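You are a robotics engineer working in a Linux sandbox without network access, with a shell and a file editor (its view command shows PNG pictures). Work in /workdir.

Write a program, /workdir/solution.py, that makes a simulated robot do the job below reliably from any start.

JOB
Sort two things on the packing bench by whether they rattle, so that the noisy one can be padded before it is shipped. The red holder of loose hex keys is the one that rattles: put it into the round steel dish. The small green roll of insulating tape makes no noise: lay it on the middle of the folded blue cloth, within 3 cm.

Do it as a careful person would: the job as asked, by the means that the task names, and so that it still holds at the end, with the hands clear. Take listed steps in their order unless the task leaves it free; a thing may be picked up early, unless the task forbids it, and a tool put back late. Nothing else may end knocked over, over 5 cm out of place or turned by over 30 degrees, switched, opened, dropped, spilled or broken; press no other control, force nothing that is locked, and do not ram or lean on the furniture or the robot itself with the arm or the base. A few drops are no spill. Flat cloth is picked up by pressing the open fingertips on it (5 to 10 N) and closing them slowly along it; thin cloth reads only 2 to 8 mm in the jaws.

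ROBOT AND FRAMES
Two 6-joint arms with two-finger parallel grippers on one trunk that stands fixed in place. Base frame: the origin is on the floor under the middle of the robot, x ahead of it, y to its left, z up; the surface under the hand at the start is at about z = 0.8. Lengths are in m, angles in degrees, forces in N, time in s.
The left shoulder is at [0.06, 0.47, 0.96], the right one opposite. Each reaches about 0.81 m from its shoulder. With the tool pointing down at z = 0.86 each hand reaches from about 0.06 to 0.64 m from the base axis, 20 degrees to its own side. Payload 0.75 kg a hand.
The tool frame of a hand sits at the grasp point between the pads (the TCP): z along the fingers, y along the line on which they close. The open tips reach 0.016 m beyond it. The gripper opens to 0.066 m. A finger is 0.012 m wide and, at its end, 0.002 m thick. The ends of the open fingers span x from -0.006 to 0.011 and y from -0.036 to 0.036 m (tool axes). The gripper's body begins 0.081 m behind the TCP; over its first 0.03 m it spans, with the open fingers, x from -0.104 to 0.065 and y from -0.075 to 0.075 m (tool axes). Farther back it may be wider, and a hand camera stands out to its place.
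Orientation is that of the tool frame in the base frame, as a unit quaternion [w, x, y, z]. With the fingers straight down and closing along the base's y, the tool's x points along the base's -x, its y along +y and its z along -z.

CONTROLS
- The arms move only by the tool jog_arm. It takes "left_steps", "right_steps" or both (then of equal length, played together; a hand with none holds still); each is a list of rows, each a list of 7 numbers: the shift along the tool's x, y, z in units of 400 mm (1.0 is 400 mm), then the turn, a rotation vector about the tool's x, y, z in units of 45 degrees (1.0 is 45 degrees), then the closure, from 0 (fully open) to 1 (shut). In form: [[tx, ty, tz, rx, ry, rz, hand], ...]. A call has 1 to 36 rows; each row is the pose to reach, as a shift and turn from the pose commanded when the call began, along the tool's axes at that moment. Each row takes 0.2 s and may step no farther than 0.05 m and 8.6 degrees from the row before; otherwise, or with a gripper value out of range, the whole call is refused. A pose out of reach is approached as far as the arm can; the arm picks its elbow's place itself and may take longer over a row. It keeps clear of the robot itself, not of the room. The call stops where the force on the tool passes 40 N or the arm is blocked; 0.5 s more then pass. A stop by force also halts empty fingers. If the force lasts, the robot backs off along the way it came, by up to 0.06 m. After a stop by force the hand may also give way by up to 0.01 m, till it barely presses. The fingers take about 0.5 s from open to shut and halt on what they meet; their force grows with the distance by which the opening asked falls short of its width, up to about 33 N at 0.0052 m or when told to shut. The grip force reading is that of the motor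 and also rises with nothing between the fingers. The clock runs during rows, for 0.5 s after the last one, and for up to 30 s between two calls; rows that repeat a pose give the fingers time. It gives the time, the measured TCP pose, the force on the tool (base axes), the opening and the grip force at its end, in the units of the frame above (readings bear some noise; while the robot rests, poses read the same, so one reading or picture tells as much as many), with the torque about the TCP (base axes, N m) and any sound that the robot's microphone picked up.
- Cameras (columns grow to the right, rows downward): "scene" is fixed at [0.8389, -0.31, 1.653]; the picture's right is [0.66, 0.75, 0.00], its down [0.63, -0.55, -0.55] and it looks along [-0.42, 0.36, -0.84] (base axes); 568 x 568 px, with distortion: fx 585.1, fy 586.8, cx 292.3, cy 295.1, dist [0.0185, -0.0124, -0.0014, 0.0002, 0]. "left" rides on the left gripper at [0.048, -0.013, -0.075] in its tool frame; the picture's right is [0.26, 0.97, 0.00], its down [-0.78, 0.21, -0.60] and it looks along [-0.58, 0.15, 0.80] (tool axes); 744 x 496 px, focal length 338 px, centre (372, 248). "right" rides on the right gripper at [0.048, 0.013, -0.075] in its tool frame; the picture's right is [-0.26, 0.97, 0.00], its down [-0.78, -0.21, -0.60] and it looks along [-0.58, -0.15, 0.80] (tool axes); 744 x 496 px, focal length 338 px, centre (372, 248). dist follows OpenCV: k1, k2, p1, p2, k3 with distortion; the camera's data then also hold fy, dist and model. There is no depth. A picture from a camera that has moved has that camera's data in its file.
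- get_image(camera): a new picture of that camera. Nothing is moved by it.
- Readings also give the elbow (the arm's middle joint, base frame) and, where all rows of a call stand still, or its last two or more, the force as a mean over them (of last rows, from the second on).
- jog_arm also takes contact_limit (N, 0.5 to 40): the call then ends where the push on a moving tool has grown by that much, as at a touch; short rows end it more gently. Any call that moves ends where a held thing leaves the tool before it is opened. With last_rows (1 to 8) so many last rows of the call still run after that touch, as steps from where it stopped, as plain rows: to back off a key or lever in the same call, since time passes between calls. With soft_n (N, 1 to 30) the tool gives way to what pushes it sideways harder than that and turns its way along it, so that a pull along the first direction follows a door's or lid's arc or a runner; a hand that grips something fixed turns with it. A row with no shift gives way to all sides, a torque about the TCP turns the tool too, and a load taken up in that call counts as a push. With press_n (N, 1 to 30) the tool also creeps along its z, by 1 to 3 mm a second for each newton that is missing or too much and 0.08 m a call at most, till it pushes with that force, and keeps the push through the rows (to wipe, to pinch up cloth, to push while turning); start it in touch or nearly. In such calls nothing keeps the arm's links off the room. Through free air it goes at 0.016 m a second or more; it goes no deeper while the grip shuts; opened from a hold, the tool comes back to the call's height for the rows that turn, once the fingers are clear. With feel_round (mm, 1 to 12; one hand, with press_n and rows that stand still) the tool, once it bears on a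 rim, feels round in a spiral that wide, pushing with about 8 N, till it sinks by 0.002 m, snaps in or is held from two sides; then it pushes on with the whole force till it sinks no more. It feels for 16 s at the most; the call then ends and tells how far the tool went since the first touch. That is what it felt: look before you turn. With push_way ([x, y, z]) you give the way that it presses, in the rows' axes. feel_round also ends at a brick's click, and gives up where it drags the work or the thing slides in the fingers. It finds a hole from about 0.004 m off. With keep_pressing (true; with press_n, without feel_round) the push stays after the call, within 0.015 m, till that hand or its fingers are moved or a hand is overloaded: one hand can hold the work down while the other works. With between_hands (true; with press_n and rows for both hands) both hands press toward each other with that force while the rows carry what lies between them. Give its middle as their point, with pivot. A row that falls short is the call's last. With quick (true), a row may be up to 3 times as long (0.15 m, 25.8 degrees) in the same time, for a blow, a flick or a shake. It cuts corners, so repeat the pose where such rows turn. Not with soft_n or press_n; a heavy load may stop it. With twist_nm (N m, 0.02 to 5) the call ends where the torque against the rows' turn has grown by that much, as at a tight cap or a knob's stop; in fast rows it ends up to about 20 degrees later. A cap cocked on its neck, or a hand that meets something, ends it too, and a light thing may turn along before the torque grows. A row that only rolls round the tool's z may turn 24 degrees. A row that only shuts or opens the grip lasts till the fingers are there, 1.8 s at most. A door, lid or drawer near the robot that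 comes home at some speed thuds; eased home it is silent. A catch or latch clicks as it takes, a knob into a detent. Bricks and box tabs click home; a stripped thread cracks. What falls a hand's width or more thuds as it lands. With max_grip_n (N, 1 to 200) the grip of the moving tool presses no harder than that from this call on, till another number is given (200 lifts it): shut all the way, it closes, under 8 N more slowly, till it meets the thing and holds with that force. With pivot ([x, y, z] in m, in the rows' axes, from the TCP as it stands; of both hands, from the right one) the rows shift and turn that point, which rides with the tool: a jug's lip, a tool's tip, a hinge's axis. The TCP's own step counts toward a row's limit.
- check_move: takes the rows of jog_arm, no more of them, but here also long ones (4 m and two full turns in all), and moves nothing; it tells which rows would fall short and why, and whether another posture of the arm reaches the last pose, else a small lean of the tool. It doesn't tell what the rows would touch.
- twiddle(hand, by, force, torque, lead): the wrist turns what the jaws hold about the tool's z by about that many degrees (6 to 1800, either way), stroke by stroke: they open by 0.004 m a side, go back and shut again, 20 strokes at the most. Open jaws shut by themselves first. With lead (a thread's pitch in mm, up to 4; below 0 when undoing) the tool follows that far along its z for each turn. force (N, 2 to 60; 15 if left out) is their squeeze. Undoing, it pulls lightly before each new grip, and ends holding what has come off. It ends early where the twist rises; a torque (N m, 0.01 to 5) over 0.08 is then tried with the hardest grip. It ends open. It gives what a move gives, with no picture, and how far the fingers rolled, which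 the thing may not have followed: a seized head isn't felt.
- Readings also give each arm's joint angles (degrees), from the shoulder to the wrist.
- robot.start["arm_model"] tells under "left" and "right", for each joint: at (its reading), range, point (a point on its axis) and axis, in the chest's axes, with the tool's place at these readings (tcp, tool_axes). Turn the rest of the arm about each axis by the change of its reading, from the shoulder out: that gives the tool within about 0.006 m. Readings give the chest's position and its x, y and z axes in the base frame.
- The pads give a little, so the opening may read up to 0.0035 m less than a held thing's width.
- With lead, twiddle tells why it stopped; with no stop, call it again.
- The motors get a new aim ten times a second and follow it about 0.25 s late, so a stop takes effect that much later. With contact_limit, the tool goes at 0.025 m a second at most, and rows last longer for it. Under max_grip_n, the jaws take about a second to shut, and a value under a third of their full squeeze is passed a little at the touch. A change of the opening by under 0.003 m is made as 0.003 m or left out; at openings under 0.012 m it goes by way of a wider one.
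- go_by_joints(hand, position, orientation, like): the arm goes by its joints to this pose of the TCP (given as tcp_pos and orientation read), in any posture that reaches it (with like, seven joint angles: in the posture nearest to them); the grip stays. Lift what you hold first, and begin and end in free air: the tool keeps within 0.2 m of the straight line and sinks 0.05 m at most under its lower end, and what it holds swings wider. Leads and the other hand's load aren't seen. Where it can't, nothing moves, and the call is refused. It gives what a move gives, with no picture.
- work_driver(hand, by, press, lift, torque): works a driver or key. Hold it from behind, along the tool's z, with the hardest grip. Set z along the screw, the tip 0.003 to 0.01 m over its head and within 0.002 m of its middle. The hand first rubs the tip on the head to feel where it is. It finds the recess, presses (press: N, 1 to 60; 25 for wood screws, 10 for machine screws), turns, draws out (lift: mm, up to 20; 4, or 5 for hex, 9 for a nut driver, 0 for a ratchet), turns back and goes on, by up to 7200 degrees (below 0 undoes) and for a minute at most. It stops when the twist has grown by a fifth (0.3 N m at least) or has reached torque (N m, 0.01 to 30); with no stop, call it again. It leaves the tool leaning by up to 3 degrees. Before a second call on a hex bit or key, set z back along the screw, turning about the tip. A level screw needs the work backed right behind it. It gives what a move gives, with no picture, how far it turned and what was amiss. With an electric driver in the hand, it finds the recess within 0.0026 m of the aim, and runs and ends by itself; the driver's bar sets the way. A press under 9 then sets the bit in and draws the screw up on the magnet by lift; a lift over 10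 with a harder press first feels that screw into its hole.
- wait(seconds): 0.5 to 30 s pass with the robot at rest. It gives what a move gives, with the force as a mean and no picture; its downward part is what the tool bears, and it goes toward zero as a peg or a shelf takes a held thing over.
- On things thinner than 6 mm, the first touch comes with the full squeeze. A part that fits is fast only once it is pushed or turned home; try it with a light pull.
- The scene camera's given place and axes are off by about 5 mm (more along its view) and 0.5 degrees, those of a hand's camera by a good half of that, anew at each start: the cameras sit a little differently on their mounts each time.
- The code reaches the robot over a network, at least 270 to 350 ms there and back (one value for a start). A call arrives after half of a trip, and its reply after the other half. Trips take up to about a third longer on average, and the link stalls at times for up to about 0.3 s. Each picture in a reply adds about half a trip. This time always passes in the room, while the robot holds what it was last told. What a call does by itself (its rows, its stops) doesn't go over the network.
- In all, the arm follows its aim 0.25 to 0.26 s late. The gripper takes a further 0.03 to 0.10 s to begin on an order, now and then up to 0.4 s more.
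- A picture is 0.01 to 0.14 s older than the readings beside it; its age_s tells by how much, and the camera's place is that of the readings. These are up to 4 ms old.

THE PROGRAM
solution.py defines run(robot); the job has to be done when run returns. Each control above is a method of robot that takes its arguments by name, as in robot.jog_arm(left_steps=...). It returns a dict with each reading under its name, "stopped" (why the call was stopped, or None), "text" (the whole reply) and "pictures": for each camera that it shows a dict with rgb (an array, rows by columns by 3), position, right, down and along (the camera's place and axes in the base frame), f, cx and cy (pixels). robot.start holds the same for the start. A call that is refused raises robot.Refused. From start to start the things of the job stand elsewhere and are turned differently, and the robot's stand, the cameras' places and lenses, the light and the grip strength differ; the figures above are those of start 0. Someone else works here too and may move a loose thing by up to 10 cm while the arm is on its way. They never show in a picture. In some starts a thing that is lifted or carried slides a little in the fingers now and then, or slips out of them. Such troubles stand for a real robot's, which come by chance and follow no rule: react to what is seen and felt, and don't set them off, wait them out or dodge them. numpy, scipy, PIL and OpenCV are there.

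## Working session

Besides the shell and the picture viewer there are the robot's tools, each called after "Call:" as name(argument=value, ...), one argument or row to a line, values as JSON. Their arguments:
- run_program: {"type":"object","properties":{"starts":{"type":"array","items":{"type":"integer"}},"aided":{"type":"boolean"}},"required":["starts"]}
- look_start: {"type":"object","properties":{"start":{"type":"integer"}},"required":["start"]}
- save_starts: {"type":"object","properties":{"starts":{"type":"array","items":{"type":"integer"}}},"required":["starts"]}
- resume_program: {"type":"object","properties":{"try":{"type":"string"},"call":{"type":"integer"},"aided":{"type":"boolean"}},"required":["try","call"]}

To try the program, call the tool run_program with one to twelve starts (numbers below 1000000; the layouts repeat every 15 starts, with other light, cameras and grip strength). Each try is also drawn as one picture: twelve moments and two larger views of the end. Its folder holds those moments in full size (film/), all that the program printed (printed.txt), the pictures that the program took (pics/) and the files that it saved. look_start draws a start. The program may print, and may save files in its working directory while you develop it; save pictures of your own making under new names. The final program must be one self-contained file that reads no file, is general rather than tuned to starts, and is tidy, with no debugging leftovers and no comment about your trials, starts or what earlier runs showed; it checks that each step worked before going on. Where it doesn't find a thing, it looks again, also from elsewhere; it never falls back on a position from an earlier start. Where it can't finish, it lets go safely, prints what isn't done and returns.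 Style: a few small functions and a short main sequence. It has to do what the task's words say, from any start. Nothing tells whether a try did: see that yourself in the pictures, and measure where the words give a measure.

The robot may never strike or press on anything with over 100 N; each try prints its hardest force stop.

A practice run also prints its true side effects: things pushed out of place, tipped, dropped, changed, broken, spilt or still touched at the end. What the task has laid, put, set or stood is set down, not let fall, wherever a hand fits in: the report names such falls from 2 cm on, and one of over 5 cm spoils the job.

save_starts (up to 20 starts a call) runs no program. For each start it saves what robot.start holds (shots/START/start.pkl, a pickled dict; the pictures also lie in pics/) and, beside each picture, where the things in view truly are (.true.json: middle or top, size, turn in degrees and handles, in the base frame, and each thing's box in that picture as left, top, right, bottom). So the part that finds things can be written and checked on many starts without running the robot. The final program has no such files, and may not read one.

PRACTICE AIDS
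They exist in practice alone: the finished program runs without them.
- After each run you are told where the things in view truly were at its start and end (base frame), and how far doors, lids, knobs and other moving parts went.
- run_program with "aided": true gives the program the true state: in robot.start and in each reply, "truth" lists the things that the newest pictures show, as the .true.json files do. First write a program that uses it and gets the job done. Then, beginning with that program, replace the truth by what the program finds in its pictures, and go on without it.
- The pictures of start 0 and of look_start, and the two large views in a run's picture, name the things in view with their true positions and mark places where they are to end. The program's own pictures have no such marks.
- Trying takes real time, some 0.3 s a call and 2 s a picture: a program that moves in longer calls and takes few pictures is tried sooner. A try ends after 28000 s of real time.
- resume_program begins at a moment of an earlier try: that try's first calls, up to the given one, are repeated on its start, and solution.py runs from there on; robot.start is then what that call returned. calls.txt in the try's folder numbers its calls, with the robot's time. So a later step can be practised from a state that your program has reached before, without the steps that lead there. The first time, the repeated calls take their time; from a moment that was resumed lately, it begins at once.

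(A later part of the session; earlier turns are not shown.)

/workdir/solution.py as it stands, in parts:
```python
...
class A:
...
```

View /tmp/m.png

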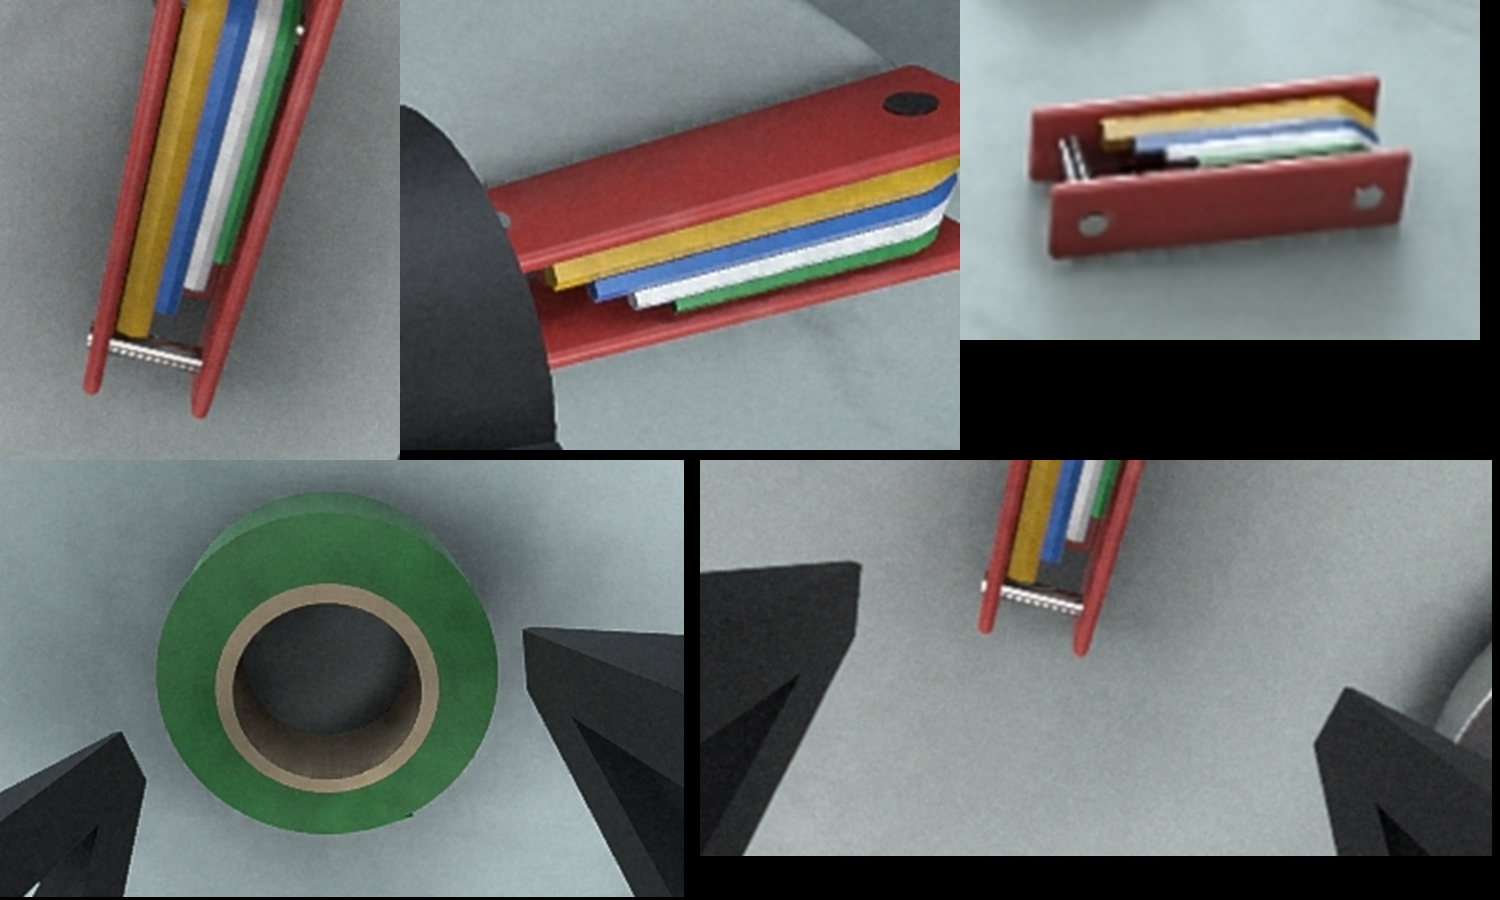

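```bash
cd /workdir; cat > dev/stats.py <<'EOF'
import pickle,json,numpy as np,cv2
from collections import defaultdict
D=defaultdict(list)
for i in range(60):
    s=pickle.load(open(f'shots/{i}/start.pkl','rb'))
    for k,p in s['pictures'].items():
        hsv=cv2.cvtColor(cv2.GaussianBlur(p['rgb'],(3,3),0),cv2.COLOR_RGB2HSV).astype(int)
        T=json.load(open(f'shots/{i}/pics/000_{k}.true.json'))['things']
        for t in T:
            if 'box' not in t or 'size' not in t: continue
            l,u,r,b=t['box']; c=hsv[max(u,0):b,max(l,0):r].reshape(-1,3)
            n=t['name'][:4]
            if len(c)<400: continue
            H=c[:,0]
            if n=='hex ': m=((H<12)|(H>165))&(c[:,1]>70); c=c.copy(); c[:,0]=(H+90)%180-90
            elif n=='insu': m=(H>40)&(H<90)&(c[:,1]>70)
            elif n=='fold': m=(H>95)&(H<130)&(c[:,1]>90)
            else: continue
            if m.sum()>150: D[n,k=='scene'].append(np.percentile(c[m],[5,50,95],axis=0).T.ravel())
        if k!='scene':
            D['table',0].append(np.percentile(hsv[100:250,290:450].reshape(-1,3),[25,50,75],axis=0).T.ravel())
            for reg in ((slice(170,185),slice(180,250)),(slice(240,270),slice(510,540))):
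                a,b=reg
                im=hsv if k=='left' else hsv[:,::-1]
                D['finger',0].append(np.percentile(im[a,b].reshape(-1,3),[25,50,75],axis=0).T.ravel())
                D['ratio',0].append(D['finger',0][-1]/np.maximum(1,D['table',0][-1])*100)
for k,v in D.items():
    v=np.array(v); print(k,len(v)); print('  min',v.min(0).astype(int),'\n  med',np.median(v,0).astype(int),'\n  max',v.max(0).astype(int))
EOF
python3 dev/stats.py
```

```text
('hex ', True) 60
  min [ -4  -2   5  75 102 142  29  71 105] 
  med [  0   1   8  80 139 172  64 107 165] 
  max [  2   3   9  85 162 198 130 193 244]
('insu', True) 60
  min [ 46  58  61  71  87 113  39  68 115] 
  med [ 55  64  68  75 102 131  58 130 145] 
  max [ 68  72  79  81 127 149 128 168 179]
('fold', True) 60
  min [107 108 109 106 127 144  48 125 136] 
  med [109 110 110 134 154 166 109 164 175] 
  max [110 111 112 150 169 181 157 203 226]
('hex ', False) 103
  min [ -6  -2   1  77 119 147  44 100 135] 
  med [  0   1   6  85 142 169  86 153 185] 
  max [  2   3   8 102 173 204 147 202 241]
('insu', False) 91
  min [ 46  57  58  73  88  96  45  70 109] 
  med [ 54  63  66  78 103 117  93 131 140] 
  max [ 67  69  76  88 131 148 164 174 186]
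('fold', False) 107
  min [107 108 109  94 116 143  31  58  79] 
  med [109 110 110 138 158 170 104 155 168] 
  max [110 111 112 157 177 203 159 206 221]
('table', 0) 120
  min [ 21  25  30   7   8   9  99 122 133] 
  med [ 87  92  96  20  22  30 150 163 168] 
  max [110 110 111 163 169 175 199 208 215]
('finger', 0) 240
  min [ 0  0 10  0  4  4 19 24 24] 
  med [ 96 100 103  18  21  25  44  45  47] 
  max [120 165 170  64  66  75  85  88  92]
('ratio', 0) 240
  min [ 0  0 13  0  2  4  9 16 15] 
  med [105 106 107  91  95  93  29  28  28] 
  max [456 150 428 164 166 164  56  49  47]
```

```bash
cd /workdir; cat > dev/tips.py <<'EOF'
import pickle,json,numpy as np,cv2
from scipy.spatial.transform import Rotation as Rot
from scipy.optimize import least_squares
def pose(s, hand):
    w, x, y, z = s[hand + '_orientation']
    return np.array(s[hand + '_tcp_pos']), Rot.from_quat([x, y, z, w]).as_matrix()
# mean finger silhouettes aligned to nothing
for k in ('left','right'):
    acc=0; tips=[]
    for i in range(60):
        s=pickle.load(open(f'shots/{i}/start.pkl','rb')); p=s['pictures'][k]
        v=cv2.GaussianBlur(p['rgb'],(3,3),0).max(2).astype(float)
        m=v<0.55*np.median(v[100:260,300:450])
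        acc=acc+m
        if i<3:
            t,R=pose(s,k)
            print(k,np.round(R.T@(p['position']-t),4),np.round(R.T@p['right'],4),np.round(R.T@p['down'],4),np.round(R.T@p['along'],4))
    cv2.imwrite(f'/tmp/acc_{k}.png',(acc/60*255).astype(np.uint8))
cv2.imwrite('/tmp/m.png',np.hstack([cv2.imread(f'/tmp/acc_{k}.png') for k in ('left','right')]))
EOF
python3 dev/tips.py
```

```text
left [ 0.0481 -0.0137 -0.0748] [0.2564 0.9665 0.001 ] [-0.7767  0.2066 -0.5949] [-0.5752  0.1518  0.8037]
left [ 0.0495 -0.0127 -0.0742] [ 0.2554  0.9668 -0.001 ] [-0.7766  0.2046 -0.5959] [-0.5759  0.153   0.8031]
left [ 0.049  -0.0129 -0.0742] [ 2.565e-01  9.665e-01 -8.000e-04] [-0.7757  0.2054 -0.5968] [-0.5767  0.1538  0.8023]
right [ 0.048   0.0125 -0.0747] [-0.2555  0.9668  0.0018] [-0.7768 -0.2042 -0.5956] [-0.5754 -0.1536  0.8032]
right [ 0.0489  0.0131 -0.0742] [-0.2564  0.9666  0.0013] [-0.775  -0.2047 -0.598 ] [-0.5777 -0.1542  0.8015]
right [ 0.0483  0.0129 -0.0747] [-2.541e-01  9.672e-01 -3.000e-04] [-0.7766 -0.2042 -0.5961] [-0.5765 -0.1512  0.803 ]
```

View /tmp/m.png

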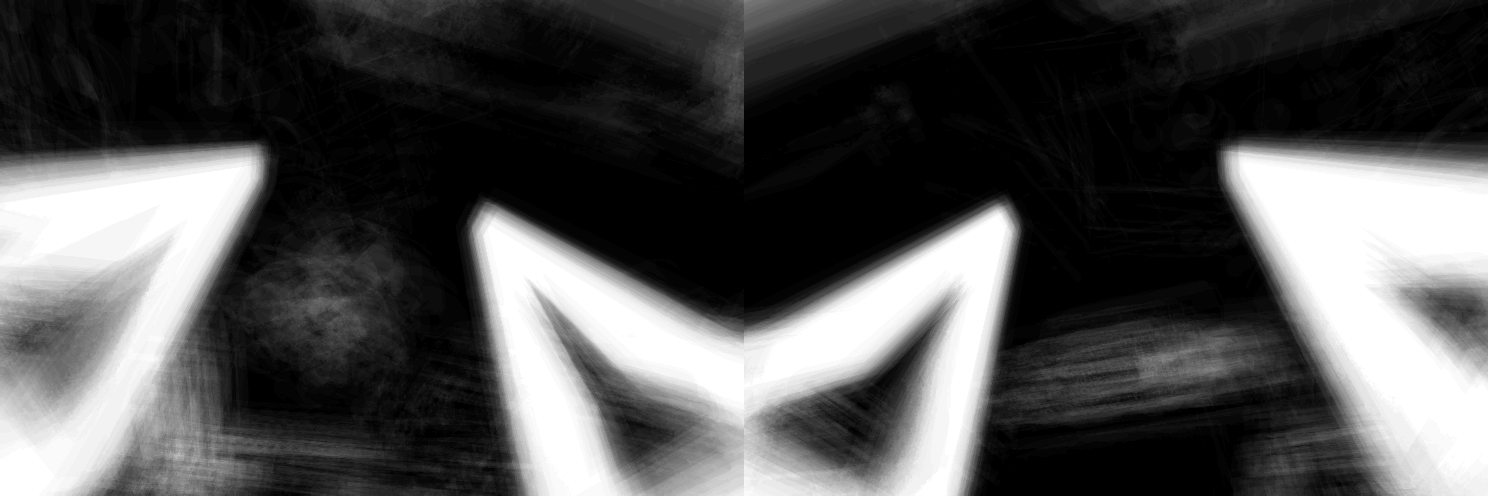

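```bash
cd /workdir; cat > dev/fgeo.py <<'EOF'
import numpy as np,cv2
a=(cv2.imread('/tmp/acc_left.png',0).astype(float)+cv2.imread('/tmp/acc_right.png',0)[:,::-1])/2
m=(a>135).astype(np.uint8)
cs,_=cv2.findContours(m,cv2.RETR_EXTERNAL,cv2.CHAIN_APPROX_NONE)
for c in cs:
    if len(c)>300: print(cv2.approxPolyDP(c,1.5,True).reshape(-1,2).tolist())
C=np.array([0.0485,-0.013,-0.0745]); A=np.array([[0.2560,0.9667,0],[-0.7763,0.2050,-0.596],[-0.576,0.153,0.803]])
def ray(u,v): return A.T@np.array([(u-371.5)/337.6,(v-247.5)/337.6,1])
def on(u,v,y): r=ray(u,v); return C+r*(y-C[1])/r[1]
for u,v,y in ((264,146,-.033),(265,180,-.033),(88,495,-.033),(488,202,.033),(474,229,.033),(526,495,.033)): print(u,v,on(u,v,y).round(4))
def plane(p,q,mirror):
    n=np.cross(ray(*p),ray(*q)); n/=np.linalg.norm(n); d=n@C
    if mirror: n=n*[1,-1,1]
    return n,d
for name,l,r in (('near',((264,146),(0,162)),((488,202),(700,312))),('far',((265,180),(88,495)),((474,229),(526,495)))):
    n1,d1=plane(*l,True); n2,d2=plane(*r,False)
    for z in (0.016,0,-0.02,-0.04,-0.06):
        print(name,np.linalg.solve(np.array([n1,n2,[0,0,1]]),[d1,d2,z]).round(4))
for l,r in (((264,146),(488,202)),((265,180),(474,229))):
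    r1=ray(*l)*[1,-1,1]; c1=C*[1,-1,1]; r2=ray(*r)
    t=np.linalg.lstsq(np.c_[r1,-r2],C-c1,rcond=None)[0]; print((c1+t[0]*r1).round(4),(C+t[1]*r2).round(4))
EOF
python3 dev/fgeo.py
```

```text
[[483, 209], [472, 231], [504, 400], [508, 411], [525, 494], [743, 495], [743, 333], [724, 329], [689, 314], [495, 208], [488, 207]]
[[258, 151], [248, 148], [122, 158], [109, 157], [105, 159], [40, 163], [35, 165], [6, 165], [0, 167], [0, 314], [6, 300], [24, 299], [26, 294], [35, 293], [35, 291], [46, 294], [48, 292], [49, 294], [59, 292], [60, 297], [67, 297], [71, 301], [75, 301], [71, 308], [69, 308], [68, 313], [64, 314], [65, 322], [55, 333], [46, 336], [45, 342], [37, 351], [33, 352], [30, 350], [25, 354], [14, 352], [13, 350], [9, 355], [7, 354], [10, 350], [0, 352], [0, 495], [94, 495], [108, 482], [105, 481], [111, 477], [109, 475], [119, 465], [120, 458], [126, 452], [130, 441], [134, 437], [133, 434], [137, 432], [144, 414], [149, 408], [149, 403], [151, 403], [156, 393], [157, 383], [190, 319], [190, 314], [196, 306], [221, 253], [259, 182], [262, 160]]
264 146 [ 0.0093 -0.033   0.0163]
265 180 [-0.0035 -0.033   0.0211]
88 495 [-0.005  -0.033  -0.0601]
488 202 [0.0101 0.033  0.014 ]
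474 229 [0.0003 0.033  0.0138]
526 495 [-0.0149  0.033  -0.0519]
near [0.0097 0.0322 0.016 ]
near [0.0132 0.0389 0.    ]
near [ 0.0176  0.0473 -0.02  ]
near [ 0.022   0.0557 -0.04  ]
near [ 0.0264  0.0641 -0.06  ]
far [0.0064 0.0293 0.016 ]
far [-0.0016  0.0322  0.    ]
far [-0.0116  0.0357 -0.02  ]
far [-0.0215  0.0393 -0.04  ]
far [-0.0315  0.0429 -0.06  ]
[0.0109 0.0322 0.0125] [0.0108 0.0322 0.0124]
[0.0031 0.0305 0.009 ] [0.003  0.0305 0.009 ]
```

```bash
cd /workdir; cat > dev/fgeo2.py <<'EOF'
import numpy as np,cv2,pickle
from scipy.ndimage import map_coordinates
from scipy.optimize import least_squares
from scipy.spatial.transform import Rotation as Rot
segs=[((264,146),(160,152)),((265,180),(264,146)),((215,275),(265,180)),((575,247),(488,202)),((488,202),(474,229)),((474,229),(492,325))]
out=[];Cs=[];As=[]
for k in ('left','right'):
  for i in range(60):
    s=pickle.load(open(f'shots/{i}/start.pkl','rb')); p=s['pictures'][k]
    w,x,y,z=s[k+'_orientation']; R=Rot.from_quat([x,y,z,w]).as_matrix()
    C=R.T@(p['position']-s[k+'_tcp_pos']); A=np.array([R.T@p[n] for n in ('right','down','along')])
    g=cv2.GaussianBlur(p['rgb'].max(2).astype(np.float32),(0,0),1)
    if k=='right': g=g[:,::-1]; C=C*[1,-1,1]; A=A*[1,-1,1]; A[0]*=-1
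    Cs.append(C);As.append(A)
    res=[]
    for f in (segs[:3],segs[3:]):
        P=[];N=[]
        for a,b in f:
            a=np.array(a,float);b=np.array(b,float);d=(b-a)/np.linalg.norm(b-a);n=np.array([-d[1],d[0]])
            t=np.linspace(.15,.85,14)[:,None];P.append(a+(b-a)*t);N.append(np.tile(n,(14,1)))
        PP=np.vstack(P);NN=np.vstack(N)
        sh=np.stack(np.meshgrid(np.arange(-25,26),np.arange(-25,26)),-1).reshape(-1,1,2)
        f_=lambda q:map_coordinates(g,[q[...,1],q[...,0]],order=1)
        best=sh[np.argmax(np.clip(f_(PP+sh+3*NN)-f_(PP+sh-3*NN),-30,60).sum(1))][0]
        L=[]
        for q,n in zip(P,N):
            o=np.arange(-6,6.01,.25); Q=(q+best)[:,None]+o[None,:,None]*n[:,None]
            e=(q+best)+n*o[np.argmax(f_(Q+n[:,None])-f_(Q-n[:,None]),1)][:,None]
            vx,vy,x0,y0=cv2.fitLine(e.astype(np.float32),cv2.DIST_L1,0,.01,.01).ravel()
            L.append(np.cross([x0,y0,1],[x0+vx,y0+vy,1]))
        c=lambda a,b:(np.cross(a,b)/np.cross(a,b)[2])[:2]
        c1,c2=c(L[0],L[1]),c(L[1],L[2])
        u=160 if f==segs[:3] else 575
        res+= [c1,c2]
        if f==segs[:3]: res+=[c(L[0],[1,0,-(c1[0]-100)]),c(L[2],[0,1,-(c2[1]+95)])]
        else: res[-2:]=[c1,c2]; res+=[c(L[0],[1,0,-(c1[0]+87)]),c(L[2],[0,1,-(c2[1]+95)])]
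    out.append(res)
out=np.array(out); med=np.median(out,0); print(med.round(1)); print((1.48*np.median(abs(out-med),0)).round(1)); 
C=np.mean(Cs,0);A=np.mean(As,0);print(C.round(4),np.std(Cs,0).round(4),A.round(4))
def proj(P): q=(P-C)@A.T; return q[...,:2]/q[...,2:]*337.6+[371.5,247.5]
def r(x):
    N,F,NB,FB=x[:3],x[3:6],np.r_[x[6:8],-.02],np.r_[x[8:10],-.02]; o=[]
    for sgn,m in ((-1,med[:4]),(1,med[4:])):
        n,f,nb,fb=proj(np.array([N,F,NB,FB])*[1,sgn,1])
        o+=[*(n-m[0]),*(f-m[1])]
        for a,b,q in ((n,nb,m[2]),(f,fb,m[3])):
            d=(b-a)/np.linalg.norm(b-a); o.append(d[0]*(q-a)[1]-d[1]*(q-a)[0])
    return o
s=least_squares(r,[.01,.033,.016,0,.033,.016,.018,.048,-.006,.033],x_scale=.001); print(s.x.round(4),np.round(s.fun,1))
EOF
python3 dev/fgeo2.py
```

```text
[[264.1 144.6]
 [261.9 179.1]
 [164.1 152.4]
 [212.1 274.1]
 [484.5 201. ]
 [470.2 228.3]
 [571.5 247.7]
 [489.1 323.3]]
[[7.5 6.7]
 [6.8 6.5]
 [7.5 9.6]
 [8.4 6.5]
 [7.  5.8]
 [6.5 5.2]
 [7.  6.9]
 [7.1 5.2]]
[ 0.0483 -0.0128 -0.0744] [0.0006 0.0006 0.0002] [[ 2.561e-01  9.666e-01 -4.000e-04]
 [-7.757e-01  2.053e-01 -5.968e-01]
 [-5.769e-01  1.532e-01  8.024e-01]]
[ 0.0096  0.0326  0.0153 -0.0003  0.0323  0.0146  0.0155  0.052  -0.0132
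  0.0359] [-0.2  0.8 -0.1  0.4 -0.   0.   0.2 -0.9  0.1 -0.4  0.   0. ]
```

```bash
cd /workdir; cat > dev/vis.py <<'EOF'
from collections import namedtuple

import cv2
import numpy as np
from scipy.optimize import least_squares
from scipy.spatial.transform import Rotation

BENCH = 0.80
AREA = np.array([[0.12, -0.52], [0.88, 0.52]])

def turn(axis, degrees):
    return Rotation.from_euler(axis, degrees, degrees=True).as_matrix()

def ring(radius, z=0.0, count=72):
    angle = np.linspace(0, 2 * np.pi, count, endpoint=False)
    return np.c_[radius * np.cos(angle), radius * np.sin(angle), np.full(count, z)]

def box(length, width, height):
    return np.array([[x * length, y * width, z * height] for x in (-.5, .5) for y in (-.5, .5) for z in (0, 1)])

def grid(*axes):
    return np.stack(np.meshgrid(*axes), -1).reshape(-1, len(axes))

class Picture:
    def __init__(self, data):
        self.lens = np.array([[data['f'], 0, data['cx'] - 0.5], [0, data.get('fy', data['f']), data['cy'] - 0.5], [0, 0, 1]])
        self.rgb = cv2.undistort(data['rgb'], self.lens, np.array(data['dist'])) if 'dist' in data else data['rgb']
        self.eye = np.array(data['position'], float)
        self.axes = np.array([data['right'], data['down'], data['along']], float)
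        self.hsv = cv2.cvtColor(cv2.GaussianBlur(self.rgb, (3, 3), 0), cv2.COLOR_RGB2HSV)
        self.blind = np.ones(self.rgb.shape[:2], np.uint8)
        self.blind[4:-4, 4:-4] = 0

    def project(self, points):
        local = (points - self.eye) @ self.axes.T @ self.lens.T
        return local[..., :2] / np.maximum(local[..., 2:], 1e-3)

    def cast(self, pixels, z):
        rays = np.c_[pixels, np.ones(len(pixels))] @ np.linalg.inv(self.lens).T @ self.axes
        return self.eye + rays * (z - self.eye[2]) / np.minimum(rays[:, 2:], -1e-3)

    def colour(self, hue, spread, saturation):
        h, s, v = np.moveaxis(self.hsv.astype(int), 2, 0)
        mask = (abs((h - hue + 90) % 180 - 90) <= spread) & (s > saturation) & (v > 35)
        return cv2.morphologyEx(mask.astype(np.uint8), cv2.MORPH_OPEN, np.ones((2, 2), np.uint8), anchor=(0, 0)) 
EOF
cat > dev/camerr.py <<'EOF'
# true camera pose from the true boxes of the things in the start pictures
import pickle,json,sys; sys.path.insert(0,'dev')
from vis import *
SH={'hex ':box(.105,.036,.028),'insu':np.r_[ring(.031),ring(.031,.019)],'stee':np.r_[ring(.074,.042),ring(.06)]}
for k in ('left','right','scene'):
  o=[]
  for i in range(60):
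    s=pickle.load(open(f'shots/{i}/start.pkl','rb')); p=Picture(s['pictures'][k])
    if k=='scene': continue
    T=[t for t in json.load(open(f'shots/{i}/pics/000_{k}.true.json'))['things'] if t['name'][:4] in SH and 'box' in t and min(t['box'][:2])>1 and t['box'][2]<742 and t['box'][3]<494]
    if len(T)<2: continue
    tcp=np.array(s[k+'_tcp_pos'])
    def r(x):
        E=Rotation.from_rotvec(x[:3],degrees=True).as_matrix(); out=[]
        for t in T:
            P=SH[t['name'][:4]]@turn('z',t['yaw']).T+[*t['centre'][:2],.8]
            q=p.project((P-tcp-x[3:]/1000)@E+tcp); out+=list(np.r_[q.min(0),q.max(0)]-t['box'])
        return np.r_[out,x[3:]/8]
    f=least_squares(r,np.zeros(6),loss='soft_l1'); o.append(f.x)
    if len(o)<12: print(k,i,len(T),f.x.round(1),np.abs(f.fun[:-3]).max().round(1))
  if o: print(k,len(o),np.mean(o,0).round(1),np.std(o,0).round(1))
EOF
python3 dev/camerr.py
```

```text
left 0 2 [-2.7 -0.4 -0.4  2.4 15.2  4. ] 9.9
left 1 2 [  0.6  -1.4   2.3  -0.8 -17.9   2.7] 2.3
left 2 2 [-2.4  2.2  1.2  1.5  1.6  5.3] 3.2
left 4 3 [ 1.9  1.2 -0.   5.8 -4.5  6.8] 2.3
left 5 2 [ 0.5 -0.4 -2.3  3.9 -2.4 -6.5] 1.9
left 6 3 [-1.4  3.7  0.6 -2.1  4.  11. ] 27.6
left 8 3 [ 2.8 -1.  -3.6  6.4 -4.3  4.9] 1.2
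left 9 2 [-4.1  2.7  1.5  1.4 -0.   8.6] 1.2
left 11 2 [-1.4  2.1  2.3 -6.  -0.6  2.8] 2.7
left 13 3 [-0.9  0.7 -2.5  5.9  3.1  4.4] 6.8
left 15 2 [-0.2  0.6  0.4  0.7  3.6  8.1] 1.2
left 47 [-0.6  1.2 -0.2  0.7  0.4  3.6] [2.6 1.6 2.1 3.6 8.1 5.2]
right 1 3 [ 5.4  2.3 -4.3 -3.2 -0.8  2.7] 8.8
right 9 2 [  0.3 -10.3  12.2 -42.8  -1.4  -5.6] 79.9
right 10 2 [ 5.6 -1.4 -7.8 -9.8  2.1  8.5] 56.3
right 11 2 [  8.1  -1.6  -7.1 -15.4  -4.6  -0.9] 67.4
right 12 2 [-0.4 -1.2  0.4  1.2 -0.7  1.2] 16.2
right 13 3 [-6.3  4.   1.6 12.2 -1.6 86. ] 72.2
right 15 3 [  2.    0.6  -1.4   2.1 -12.2  -5.1] 99.3
right 25 2 [ 5.3  6.  -9.9 -3.2  3.4 78.7] 28.0
right 26 2 [  5.9  -2.8  -5.  -13.3   3.2   1.1] 53.7
right 28 2 [ -2.2  -5.5  -3.1 -26.9   4.6  -1.6] 62.7
right 31 3 [ 5.4  1.5 -3.5 -6.7 -0.2 -0.6] 54.9
right 24 [ 1.2 -2.1  2.  -8.  -8.8 13. ] [ 4.8  4.2  9.3 19.3 21.  29.4]
```

```bash
cd /workdir; cat > dev/chroma.py <<'EOF'
import pickle,json,sys; sys.path.insert(0,'dev')
from vis import *
tiles=[]
def tile(rgb,box):
    f=np.log(cv2.GaussianBlur(rgb.astype(np.float32),(0,0),1.5)+5)
    a=f[...,1]-0.5*f[...,0]-0.5*f[...,2]
    l,u,r,b=box; c=((l+r)//2,(u+b)//2); w=int(max(r-l,b-u)*.8)
    A=cv2.getRectSubPix(a,(2*w,2*w),c); I=cv2.getRectSubPix(rgb,(2*w,2*w),c)
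    ref=np.median(A)
    A=cv2.applyColorMap(np.clip(128+(A-ref)*1500,0,255).astype(np.uint8),cv2.COLORMAP_JET)
    return np.vstack([cv2.resize(I[...,::-1],(150,150)),cv2.resize(A,(150,150))])
for k,ids in (('scene',[0,1,3,4,5,8,10,11,15,20,22,27]),('scene',range(30,42)),('left',range(0,12))):
    row=[]
    for i in ids:
        s=pickle.load(open(f'shots/{i}/start.pkl','rb'))
        T=[t for t in json.load(open(f'shots/{i}/pics/000_{k}.true.json'))['things'] if t['name'][:4]=='stee' and 'box' in t]
        row.append(tile(s['pictures'][k]['rgb'],T[0]['box']) if T else np.zeros((300,150,3),np.uint8))
    tiles.append(np.hstack(row))
cv2.imwrite('/tmp/m.png',np.vstack(tiles))
EOF
python3 dev/chroma.py
```

```text
(no output)
```

View /tmp/m.png

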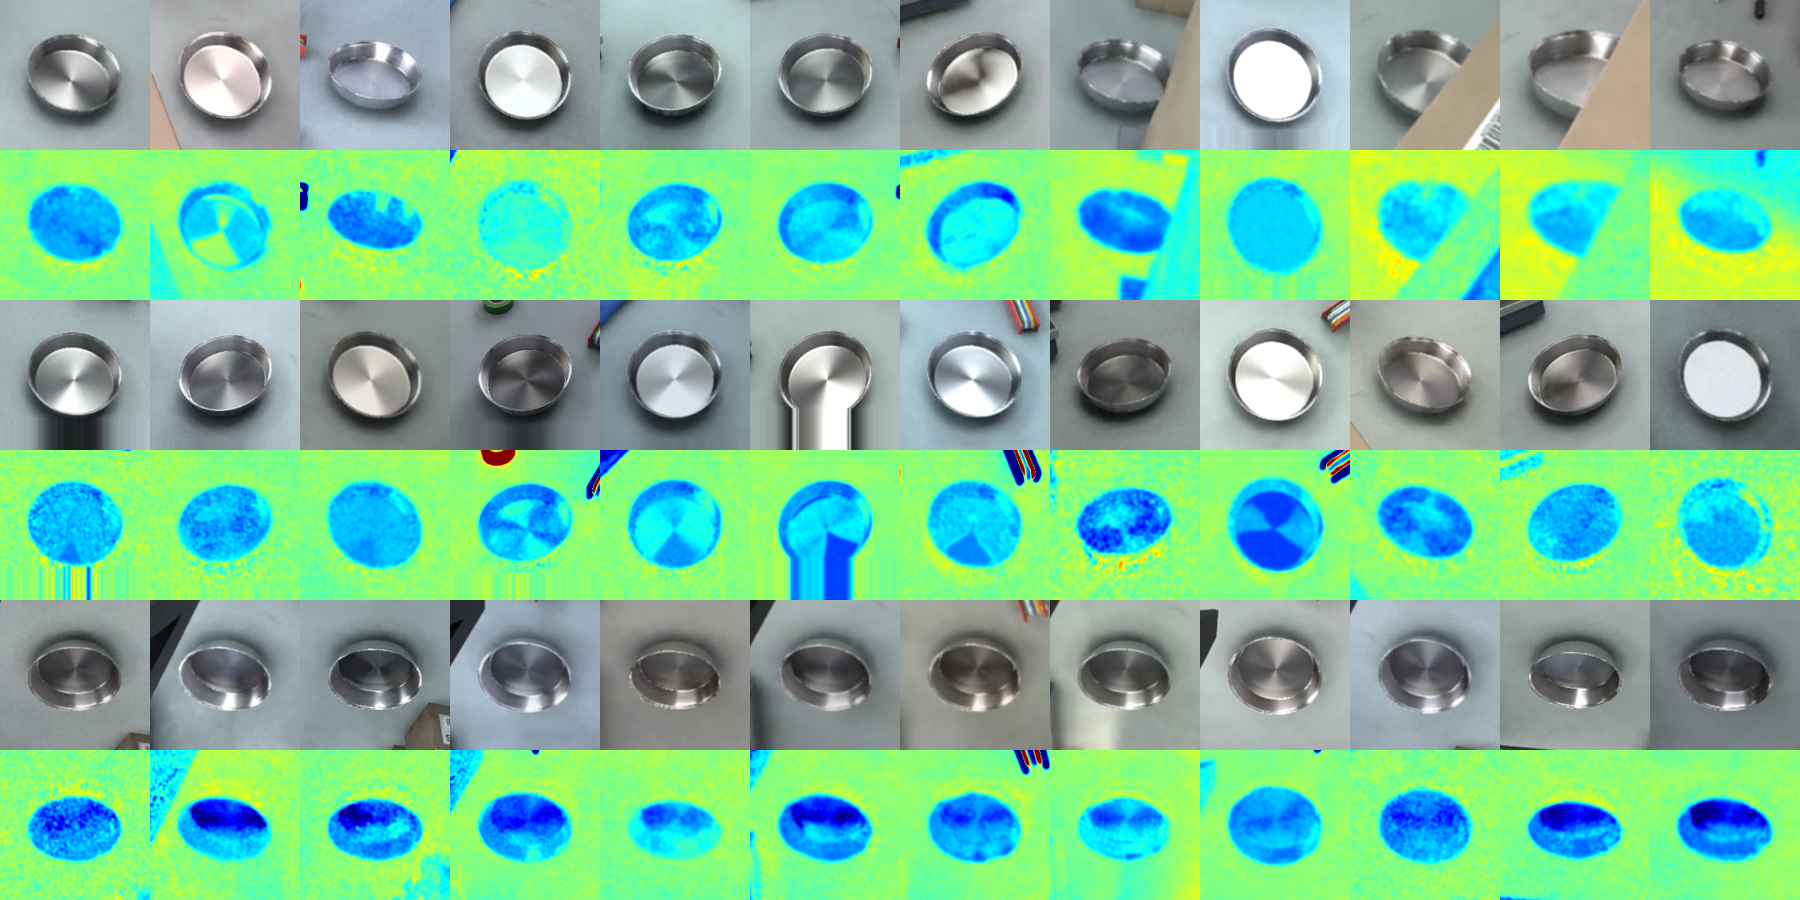

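```bash
cd /workdir; cat > dev/vis.py <<'EOF'
"""Put the red hex key holder into the steel dish, then the green tape on the blue cloth."""
from collections import namedtuple

import cv2
import numpy as np
from scipy.ndimage import map_coordinates
from scipy.optimize import least_squares
from scipy.spatial.transform import Rotation

BENCH = 0.80                                      # height of the bench top
AREA = np.array([[0.14, -0.50], [0.86, 0.50]])    # corners of the part of the bench that is searched
UP = np.array([0.0, 0.0, 1.0])


# ---------------------------------------------------------------- geometry

def turn(axes, degrees):
    return Rotation.from_euler(axes, degrees, degrees=True).as_matrix()


def ring(radius, z=0.0, count=72):
    angle = np.linspace(0, 2 * np.pi, count, endpoint=False)
    return np.c_[radius * np.cos(angle), radius * np.sin(angle), np.full(count, z)]


def grid(*axes):
    return np.stack(np.meshgrid(*axes), -1).reshape(-1, len(axes))


def box(length, width, height):
    return grid([-length / 2, length / 2], [-width / 2, width / 2], [0, height])


def apart(a, b):
    """Horizontal distance between two points."""
    return float(np.hypot(a[0] - b[0], a[1] - b[1]))


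def inside_area(point):
    return bool(np.all(point[:2] > AREA[0]) and np.all(point[:2] < AREA[1]))


# ---------------------------------------------------------------- the things

# colour: hue, hue spread and least saturation; shape: points round the thing, its foot at the origin
Thing = namedtuple('Thing', 'name colour shape')
HOLDER = Thing('hex key holder', (0, 10, 85), box(0.104, 0.034, 0.028))
TAPE = Thing('tape roll', (63, 20, 62), np.r_[ring(0.031), ring(0.031, 0.019)])
CLOTH = Thing('blue cloth', (110, 7, 105), box(0.150, 0.150, 0.012))
DISH = Thing('steel dish', None, ring(0.073, 0.041))
YELLOW_KEY = (22, 7, 120)

# foot: middle of the underside; miss: mean misfit of the outline; seen: share of the outline in view
Sighting = namedtuple('Sighting', 'foot yaw slope miss seen')


# ---------------------------------------------------------------- seeing

class Picture:
    """A picture with its camera. A hand camera's lean about `pivot` is uncertain, and is fitted."""

    def __init__(self, data, pivot=None):
        self.lens = np.array([[data['f'], 0, data['cx'] - 0.5],
                              [0, data.get('fy', data['f']), data['cy'] - 0.5], [0, 0, 1]])
        self.rgb = data['rgb']
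        if 'dist' in data:
            self.rgb = cv2.undistort(self.rgb, self.lens, np.array(data['dist'], float))
        self.eye = np.array(data['position'], float)
        self.axes = np.array([data['right'], data['down'], data['along']], float)
        self.pivot = self.eye if pivot is None else pivot
        self.height_doubt, self.lean_doubt = (0.001, 0.01) if pivot is None else (0.008, 3.0)
        self.hsv = cv2.cvtColor(cv2.GaussianBlur(self.rgb, (3, 3), 0), cv2.COLOR_RGB2HSV).astype(int)
        self.clear = np.zeros(self.rgb.shape[:2], np.uint8)     # 0 at the border and on the fingers
        self.clear[3:-3, 3:-3] = 1

    def project(self, points, lean=(0, 0)):
        points = (points - self.pivot) @ turn('xy', lean) + self.pivot
        local = (points - self.eye) @ self.axes.T @ self.lens.T
        return local[..., :2] / np.maximum(local[..., 2:], 1e-3)

    def cast(self, pixels, z, lean=(0, 0)):
        """Where the rays through these pixels meet the height z."""
        leaning = turn('xy', lean).T
        eye = (self.eye - self.pivot) @ leaning + self.pivot
        rays = np.c_[pixels, np.ones(len(pixels))] @ np.linalg.inv(self.lens).T @ self.axes @ leaning
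        return eye + rays * (z - eye[2]) / np.minimum(rays[:, 2:], -1e-3)

    def pixel_size(self, point):
        return max((point - self.eye) @ self.axes[2], 0.03) / self.lens[0, 0]

    def mask(self, hue, spread, saturation):
        h, s, v = np.moveaxis(self.hsv, 2, 0)
        found = (abs((h - hue + 90) % 180 - 90) <= spread) & (s > saturation) & (v > 35)
        return cv2.medianBlur(found.astype(np.uint8), 3)

    def bare(self):
        """Mask of what is grey and light like the bench, and so hides nothing."""
        s, v = self.hsv[..., 1], self.hsv[..., 2]
        return ((s < 70) & (v > 0.42 * np.percentile(v, 75))).astype(np.uint8) & self.clear


def sample(image, pixels, order=0):
    return map_coordinates(image, [pixels[..., 1], pixels[..., 0]], order=order)


def patches(picture, thing, z):
    """Outlines of the largest patches of the thing's colour, each with the pieces that lie next to it."""
    contours, _ = cv2.findContours(picture.mask(*thing.colour), cv2.RETR_EXTERNAL, cv2.CHAIN_APPROX_SIMPLE)
    radius = np.linalg.norm(thing.shape[:, :2], axis=1).max()
    pieces = []
    for contour in contours:
        pixels, area = contour[:, 0].astype(float), cv2.contourArea(contour)
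        middle = picture.cast(pixels.mean(0)[None], z)[0]
        if area > 12 and inside_area(middle):
            pieces.append((area * picture.pixel_size(middle) ** 2, middle, pixels))
    pieces.sort(key=lambda piece: -piece[0])
    for area, middle, _ in pieces[:4]:
        if area > 0.08 * radius ** 2:
            yield np.vstack([pixels for a, m, pixels in pieces if a > 0.15 * area and apart(m, middle) < radius])


def fit_outline(picture, thing, outline, free, foot, yaw, held):
    """Fit the thing's shape to an outline. Where the outline is hidden, the shape may reach beyond it."""
    ways = ring(1.0, count=48)[:, :2]
    extents = outline @ ways.T
    shown = sample(free, outline[extents.argmax(0)] + 4 * ways) > 0
    start = np.r_[foot, yaw, 0, 0]
    doubt = np.array([0.05, 0.05, picture.height_doubt, 60, picture.lean_doubt, picture.lean_doubt])
    if held:
        doubt[2:] = 0.01, 5, 4, 12

    def corners(x):
        if held:
            return picture.project(thing.shape @ turn('ZXY', x[3:]).T + x[:3])
        return picture.project(thing.shape @ turn('z', x[3]).T + x[:3], x[4:])

    def misfit(x, open_ways):
        beyond = (corners(x) @ ways.T).max(0) - extents.max(0) - 0.5
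        return np.r_[np.where(open_ways, beyond, np.minimum(beyond, 0)) / grain, 2 * (x - start) / doubt]

    x, open_ways = start, shown
    grain = max(1.0, 0.012 * np.ptp(thing.shape[:, 1]) / picture.pixel_size(foot))
    for _ in range(2):
        x = least_squares(misfit, x, args=(open_ways,), loss='soft_l1', x_scale=doubt, max_nfev=40).x
        pixels = corners(x)
        open_ways = shown & (sample(picture.clear, pixels[(pixels @ ways.T).argmax(0)]) > 0)
    miss = abs(misfit(x, open_ways)[:len(ways)]).sum() / max(open_ways.sum(), 1) * grain * picture.pixel_size(x[:3])
    return Sighting(x[:3], x[3], x[4:], miss, open_ways.mean())


def find_coloured(picture, thing, held=None):
    """The best sighting of a coloured thing on the bench, or in the hand near the sighting `held`."""
    level = held.foot[2] if held else BENCH
    size = np.ptp(thing.shape, axis=0)
    free = picture.bare() | (picture.mask(*CLOTH.colour) & picture.clear if thing is not CLOTH else 0)
    sightings = []
    for outline in patches(picture, thing, level + size[2] / 2):
        if thing is HOLDER and not shows_keys(picture, outline):
            continue
        flat = picture.cast(outline, level + size[2] / 2)[:, :2].astype(np.float32)
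        middle, _, yaw = cv2.minAreaRect(flat)
        guesses = [(np.r_[middle, level], yaw + quarter) for quarter in ((0, 90) if thing is HOLDER else (0,))]
        for foot, yaw in [held[:2]] if held else guesses:
            sightings.append(fit_outline(picture, thing, outline, free, foot, yaw, held))
    sightings = [s for s in sightings if s.miss < 0.1 * size[1] and s.seen > 0.2]
    return min(sightings, key=lambda s: (s.miss + 0.02 * size[1]) / s.seen, default=None)


def shows_keys(picture, outline):
    within = np.zeros_like(picture.clear)
    cv2.fillConvexPoly(within, cv2.convexHull(outline.astype(np.int32)), 1)
    return (within & picture.mask(*YELLOW_KEY)).sum() > 0.004 * within.sum()


def find_dish(picture):
    """The dish's rim: a circle of its size, within which the picture is less green than the bench round it."""
    logs = np.log(cv2.GaussianBlur(picture.rgb.astype(np.float32), (0, 0), 1.5) + 5)
    green = logs[..., 1] - (logs[..., 0] + logs[..., 2]) / 2
    bare = picture.bare().astype(np.float32)
    grey = ((picture.hsv[..., 1] < 90) & (picture.clear > 0)).astype(np.float32)
    spokes, (radius, _, height) = ring(1.0, count=48), DISH.shape[0]

    def step(rim, gap, lean=(0, 0)):
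        outer, inner = picture.project(rim + gap * spokes, lean), picture.project(rim - gap * spokes, lean)
        return (sample(green, outer) - sample(green, inner)) * sample(bare, outer) * sample(grey, inner)

    middles = grid(*(np.arange(low, high, 0.007) for low, high in AREA.T), [BENCH + height])
    steps = step(middles[:, None] + radius * spokes, 0.008)
    x = np.r_[middles[np.clip(steps, -0.03, 0.03).sum(1).argmax()], 0, 0]
    start, doubt = x.copy(), np.array([0.05, 0.05, picture.height_doubt, picture.lean_doubt, picture.lean_doubt])

    def misfit(x, edge):
        beyond = np.linalg.norm(picture.cast(edge, x[2], x[3:]) - x[:3], axis=1) - radius
        return np.r_[beyond / 0.001, (x - start) / doubt]

    for span in (0.012, 0.007, 0.005):
        rims = x[:3] + (radius + np.linspace(-span, span, 25))[:, None, None] * spokes
        steps = step(rims, 0.003, x[3:])
        weights = np.maximum(steps - 0.6 * steps.max(0), 0)[..., None] + 1e-9
        edge = picture.project((rims * weights).sum(0) / weights.sum(0), x[3:])[steps.max(0) > 0.015]
        x = least_squares(misfit, x, args=(edge,), loss='cauchy', x_scale=doubt).x
    on_rim = abs(misfit(x, edge)[:len(edge)])
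    seen = (on_rim < 2).sum() / len(spokes)
    return Sighting(x[:3] - height * UP, 0.0, x[3:], 0.001 * np.median(on_rim), seen) if seen > 0.25 else None


def find(picture, thing):
    return find_dish(picture) if thing is DISH else find_coloured(picture, thing)
EOF
cat > dev/t_scene.py <<'EOF'
import pickle,json,sys,time; sys.path.insert(0,'dev')
from vis import *
N={'hex ':HOLDER,'insu':TAPE,'fold':CLOTH,'stee':DISH}
E={k:[] for k in N}; t0=time.time()
for i in range(int(sys.argv[1]),int(sys.argv[2])):
    s=pickle.load(open(f'shots/{i}/start.pkl','rb')); p=Picture(s['pictures']['scene'])
    T={t['name'][:4]:t for t in json.load(open(f'shots/{i%15}/pics/000_scene.true.json'))['things']}
    for k,th in N.items():
        f=find(p,th)
        if f is None: print(i,k,'none'); continue
        e=(f.foot[:2]-T[k]['centre'][:2])*1000; per=180 if k=='hex ' else 90
        ye=(f.yaw-T[k]['yaw']+per/2)%per-per/2
        E[k].append([*e,ye,f.miss*1000,f.seen])
        if np.hypot(*e)>20 or f.seen<.6: print(i,k,e.round(0),round(ye),round(f.miss*1000,1),round(f.seen,2))
for k,v in E.items():
    v=np.array(v); print(k,len(v),'med',np.median(v,0).round(1),'sd',v.std(0).round(1),'max',abs(v).max(0).round(1))
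print(time.time()-t0)
EOF
python3 dev/t_scene.py 0 60
```

```text
0 hex  [-21.  -4.] 1 3.0 1.0
0 stee [-11. -18.] -43 1.0 0.85
1 stee [-2.  1.] 42 1.9 0.42
2 hex  none
3 hex  none
3 stee [ 10. -17.] 28 0.7 0.81
4 hex  none
4 stee [14.  1.] 13 0.6 0.31
5 hex  none
7 hex  none
7 stee [ 6. 12.] -33 0.5 0.56
10 hex  none
11 stee [ -5. -24.] 2 0.8 0.71
12 stee [ -4. -22.] -41 0.8 0.85
17 hex  none
18 stee [21.  7.] 28 0.8 0.85
19 hex  none
19 stee [ 3. 23.] 13 0.7 0.77
20 stee [2. 7.] 26 1.5 0.31
22 stee [-5. -1.] -33 0.8 0.33
25 hex  none
26 stee none
28 stee [ 16. -14.] 37 0.7 0.73
29 stee [ -2. -23.] 7 0.4 0.54
31 hex  none
34 hex  none
35 hex  [-7. -1.] 2 1.0 0.58
37 hex  none
39 stee [ 11. -21.] -24 0.7 0.94
40 hex  none
40 insu [-12. -23.] -39 0.4 1.0
40 fold [-18. -30.] 3 2.5 1.0
49 hex  none
49 stee none
50 hex  [-5.  5.] 0 0.8 0.5
55 hex  none
57 insu [10. 21.] 8 0.5 1.0
57 fold [ 9. 21.] -1 1.7 1.0
57 stee [ 7. 24.] -41 0.7 0.81
58 stee none
59 stee [  3. -20.] 7 0.6 0.94
hex  45 med [-3.5  1.   0.4  1.8  1. ] sd [7.  6.7 1.3 0.6 0.1] max [21.2 18.1  4.4  3.1  1. ]
insu 60 med [-1.5  0.7 -6.4  0.5  1. ] sd [ 6.7  7.2 26.   0.7  0.1] max [19.1 22.6 45.   5.6  1. ]
fold 60 med [-1.4 -0.4 -0.   2.   1. ] sd [7.4 8.5 1.1 1.  0. ] max [18.6 30.2  2.9  9.5  1. ]
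stee 57 med [ 4.3  5.1 -6.   0.7  0.8] sd [ 6.5 11.8 27.7  0.3  0.1] max [21.3 23.9 43.   1.9  0.9]
31.404189586639404
```

```bash
cd /workdir; cat > dev/ov.py <<'EOF'
import pickle,json,sys,time; sys.path.insert(0,'dev')
from vis import *
import vis
def crop(p,pts,draw,S=240):
    q=p.project(pts); c=(q.min(0)+q.max(0))/2; w=np.ptp(q,axis=0).max()*.7; k=S/2/w
    M=np.array([[k,0,S/2-k*c[0]],[0,k,S/2-k*c[1]]]); im=cv2.warpAffine(p.rgb,M,(S,S),flags=cv2.INTER_CUBIC)
    for px,col in draw:
        for a in px: cv2.circle(im,tuple(np.round((a-c)*k+S/2).astype(int).tolist()),1,col,-1)
    return im
rows=[]
row=[]
for i in (2,3,4,5,7,10,17,0):
    s=pickle.load(open(f'shots/{i}/start.pkl','rb')); p=Picture(s['pictures']['scene'])
    T={t['name'][:4]:t for t in json.load(open(f'shots/{i%15}/pics/000_scene.true.json'))['things']}
    t=T['hex ']; P=HOLDER.shape@turn('z',t['yaw']).T+[*t['centre'][:2],.8]
    os_=list(patches(p,HOLDER,.814)); print(i,len(os_),[shows_keys(p,o) for o in os_])
    vis.shows_keys=lambda *a:True
    d=[(o,(0,255,0)) for o in os_]
    f=find(p,HOLDER); print(f)
    if f: d.append((p.project(HOLDER.shape@turn('z',f.yaw).T+f.foot),(0,255,255)))
    row.append(crop(p,P,d))
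rows.append(np.hstack(row));row=[]
for i in (0,1,3,4,11,12,26,49):
    s=pickle.load(open(f'shots/{i}/start.pkl','rb')); p=Picture(s['pictures']['scene'])
    T={t['name'][:4]:t for t in json.load(open(f'shots/{i%15}/pics/000_scene.true.json'))['things']}
    t=T['stee']; P=DISH.shape+[*t['centre'][:2],.8]
    f=find(p,DISH); d=[(p.project(P[::2]),(255,0,0))]
    if f: d.append((p.project(DISH.shape[::2]+f.foot),(0,255,255)))
    row.append(crop(p,P,d))
rows.append(np.hstack(row))
cv2.imwrite('/tmp/m.png',np.vstack(rows)[...,::-1])
EOF
python3 dev/ov.py
```

```text
2 2 [np.False_, np.False_]
Sighting(foot=array([0.39828219, 0.17967488, 0.79792126]), yaw=np.float64(130.9257430489301), slope=array([-0.0001651 ,  0.00049736]), miss=np.float64(0.0017091555484536017), seen=np.float64(1.0))
3 1 [np.False_]
Sighting(foot=array([0.33861555, 0.13720894, 0.79977135]), yaw=np.float64(29.274611353152658), slope=array([0.00026749, 0.00018355]), miss=np.float64(0.0010267433354764334), seen=np.float64(1.0))
4 2 [np.True_, np.True_]
None
5 1 [np.False_]
Sighting(foot=array([0.26038535, 0.18110664, 0.80000062]), yaw=np.float64(152.92683842585018), slope=array([ 5.47562320e-07, -2.12518695e-05]), miss=np.float64(0.0013165009008273638), seen=np.float64(0.2916666666666667))
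7 1 [np.True_]
None
10 1 [np.True_]
None
17 1 [np.True_]
None
0 1 [np.True_]
Sighting(foot=array([0.35377516, 0.10167902, 0.79967672]), yaw=np.float64(129.74948055374034), slope=array([0.00028979, 0.00031399]), miss=np.float64(0.003031124872057624), seen=np.float64(1.0))
```

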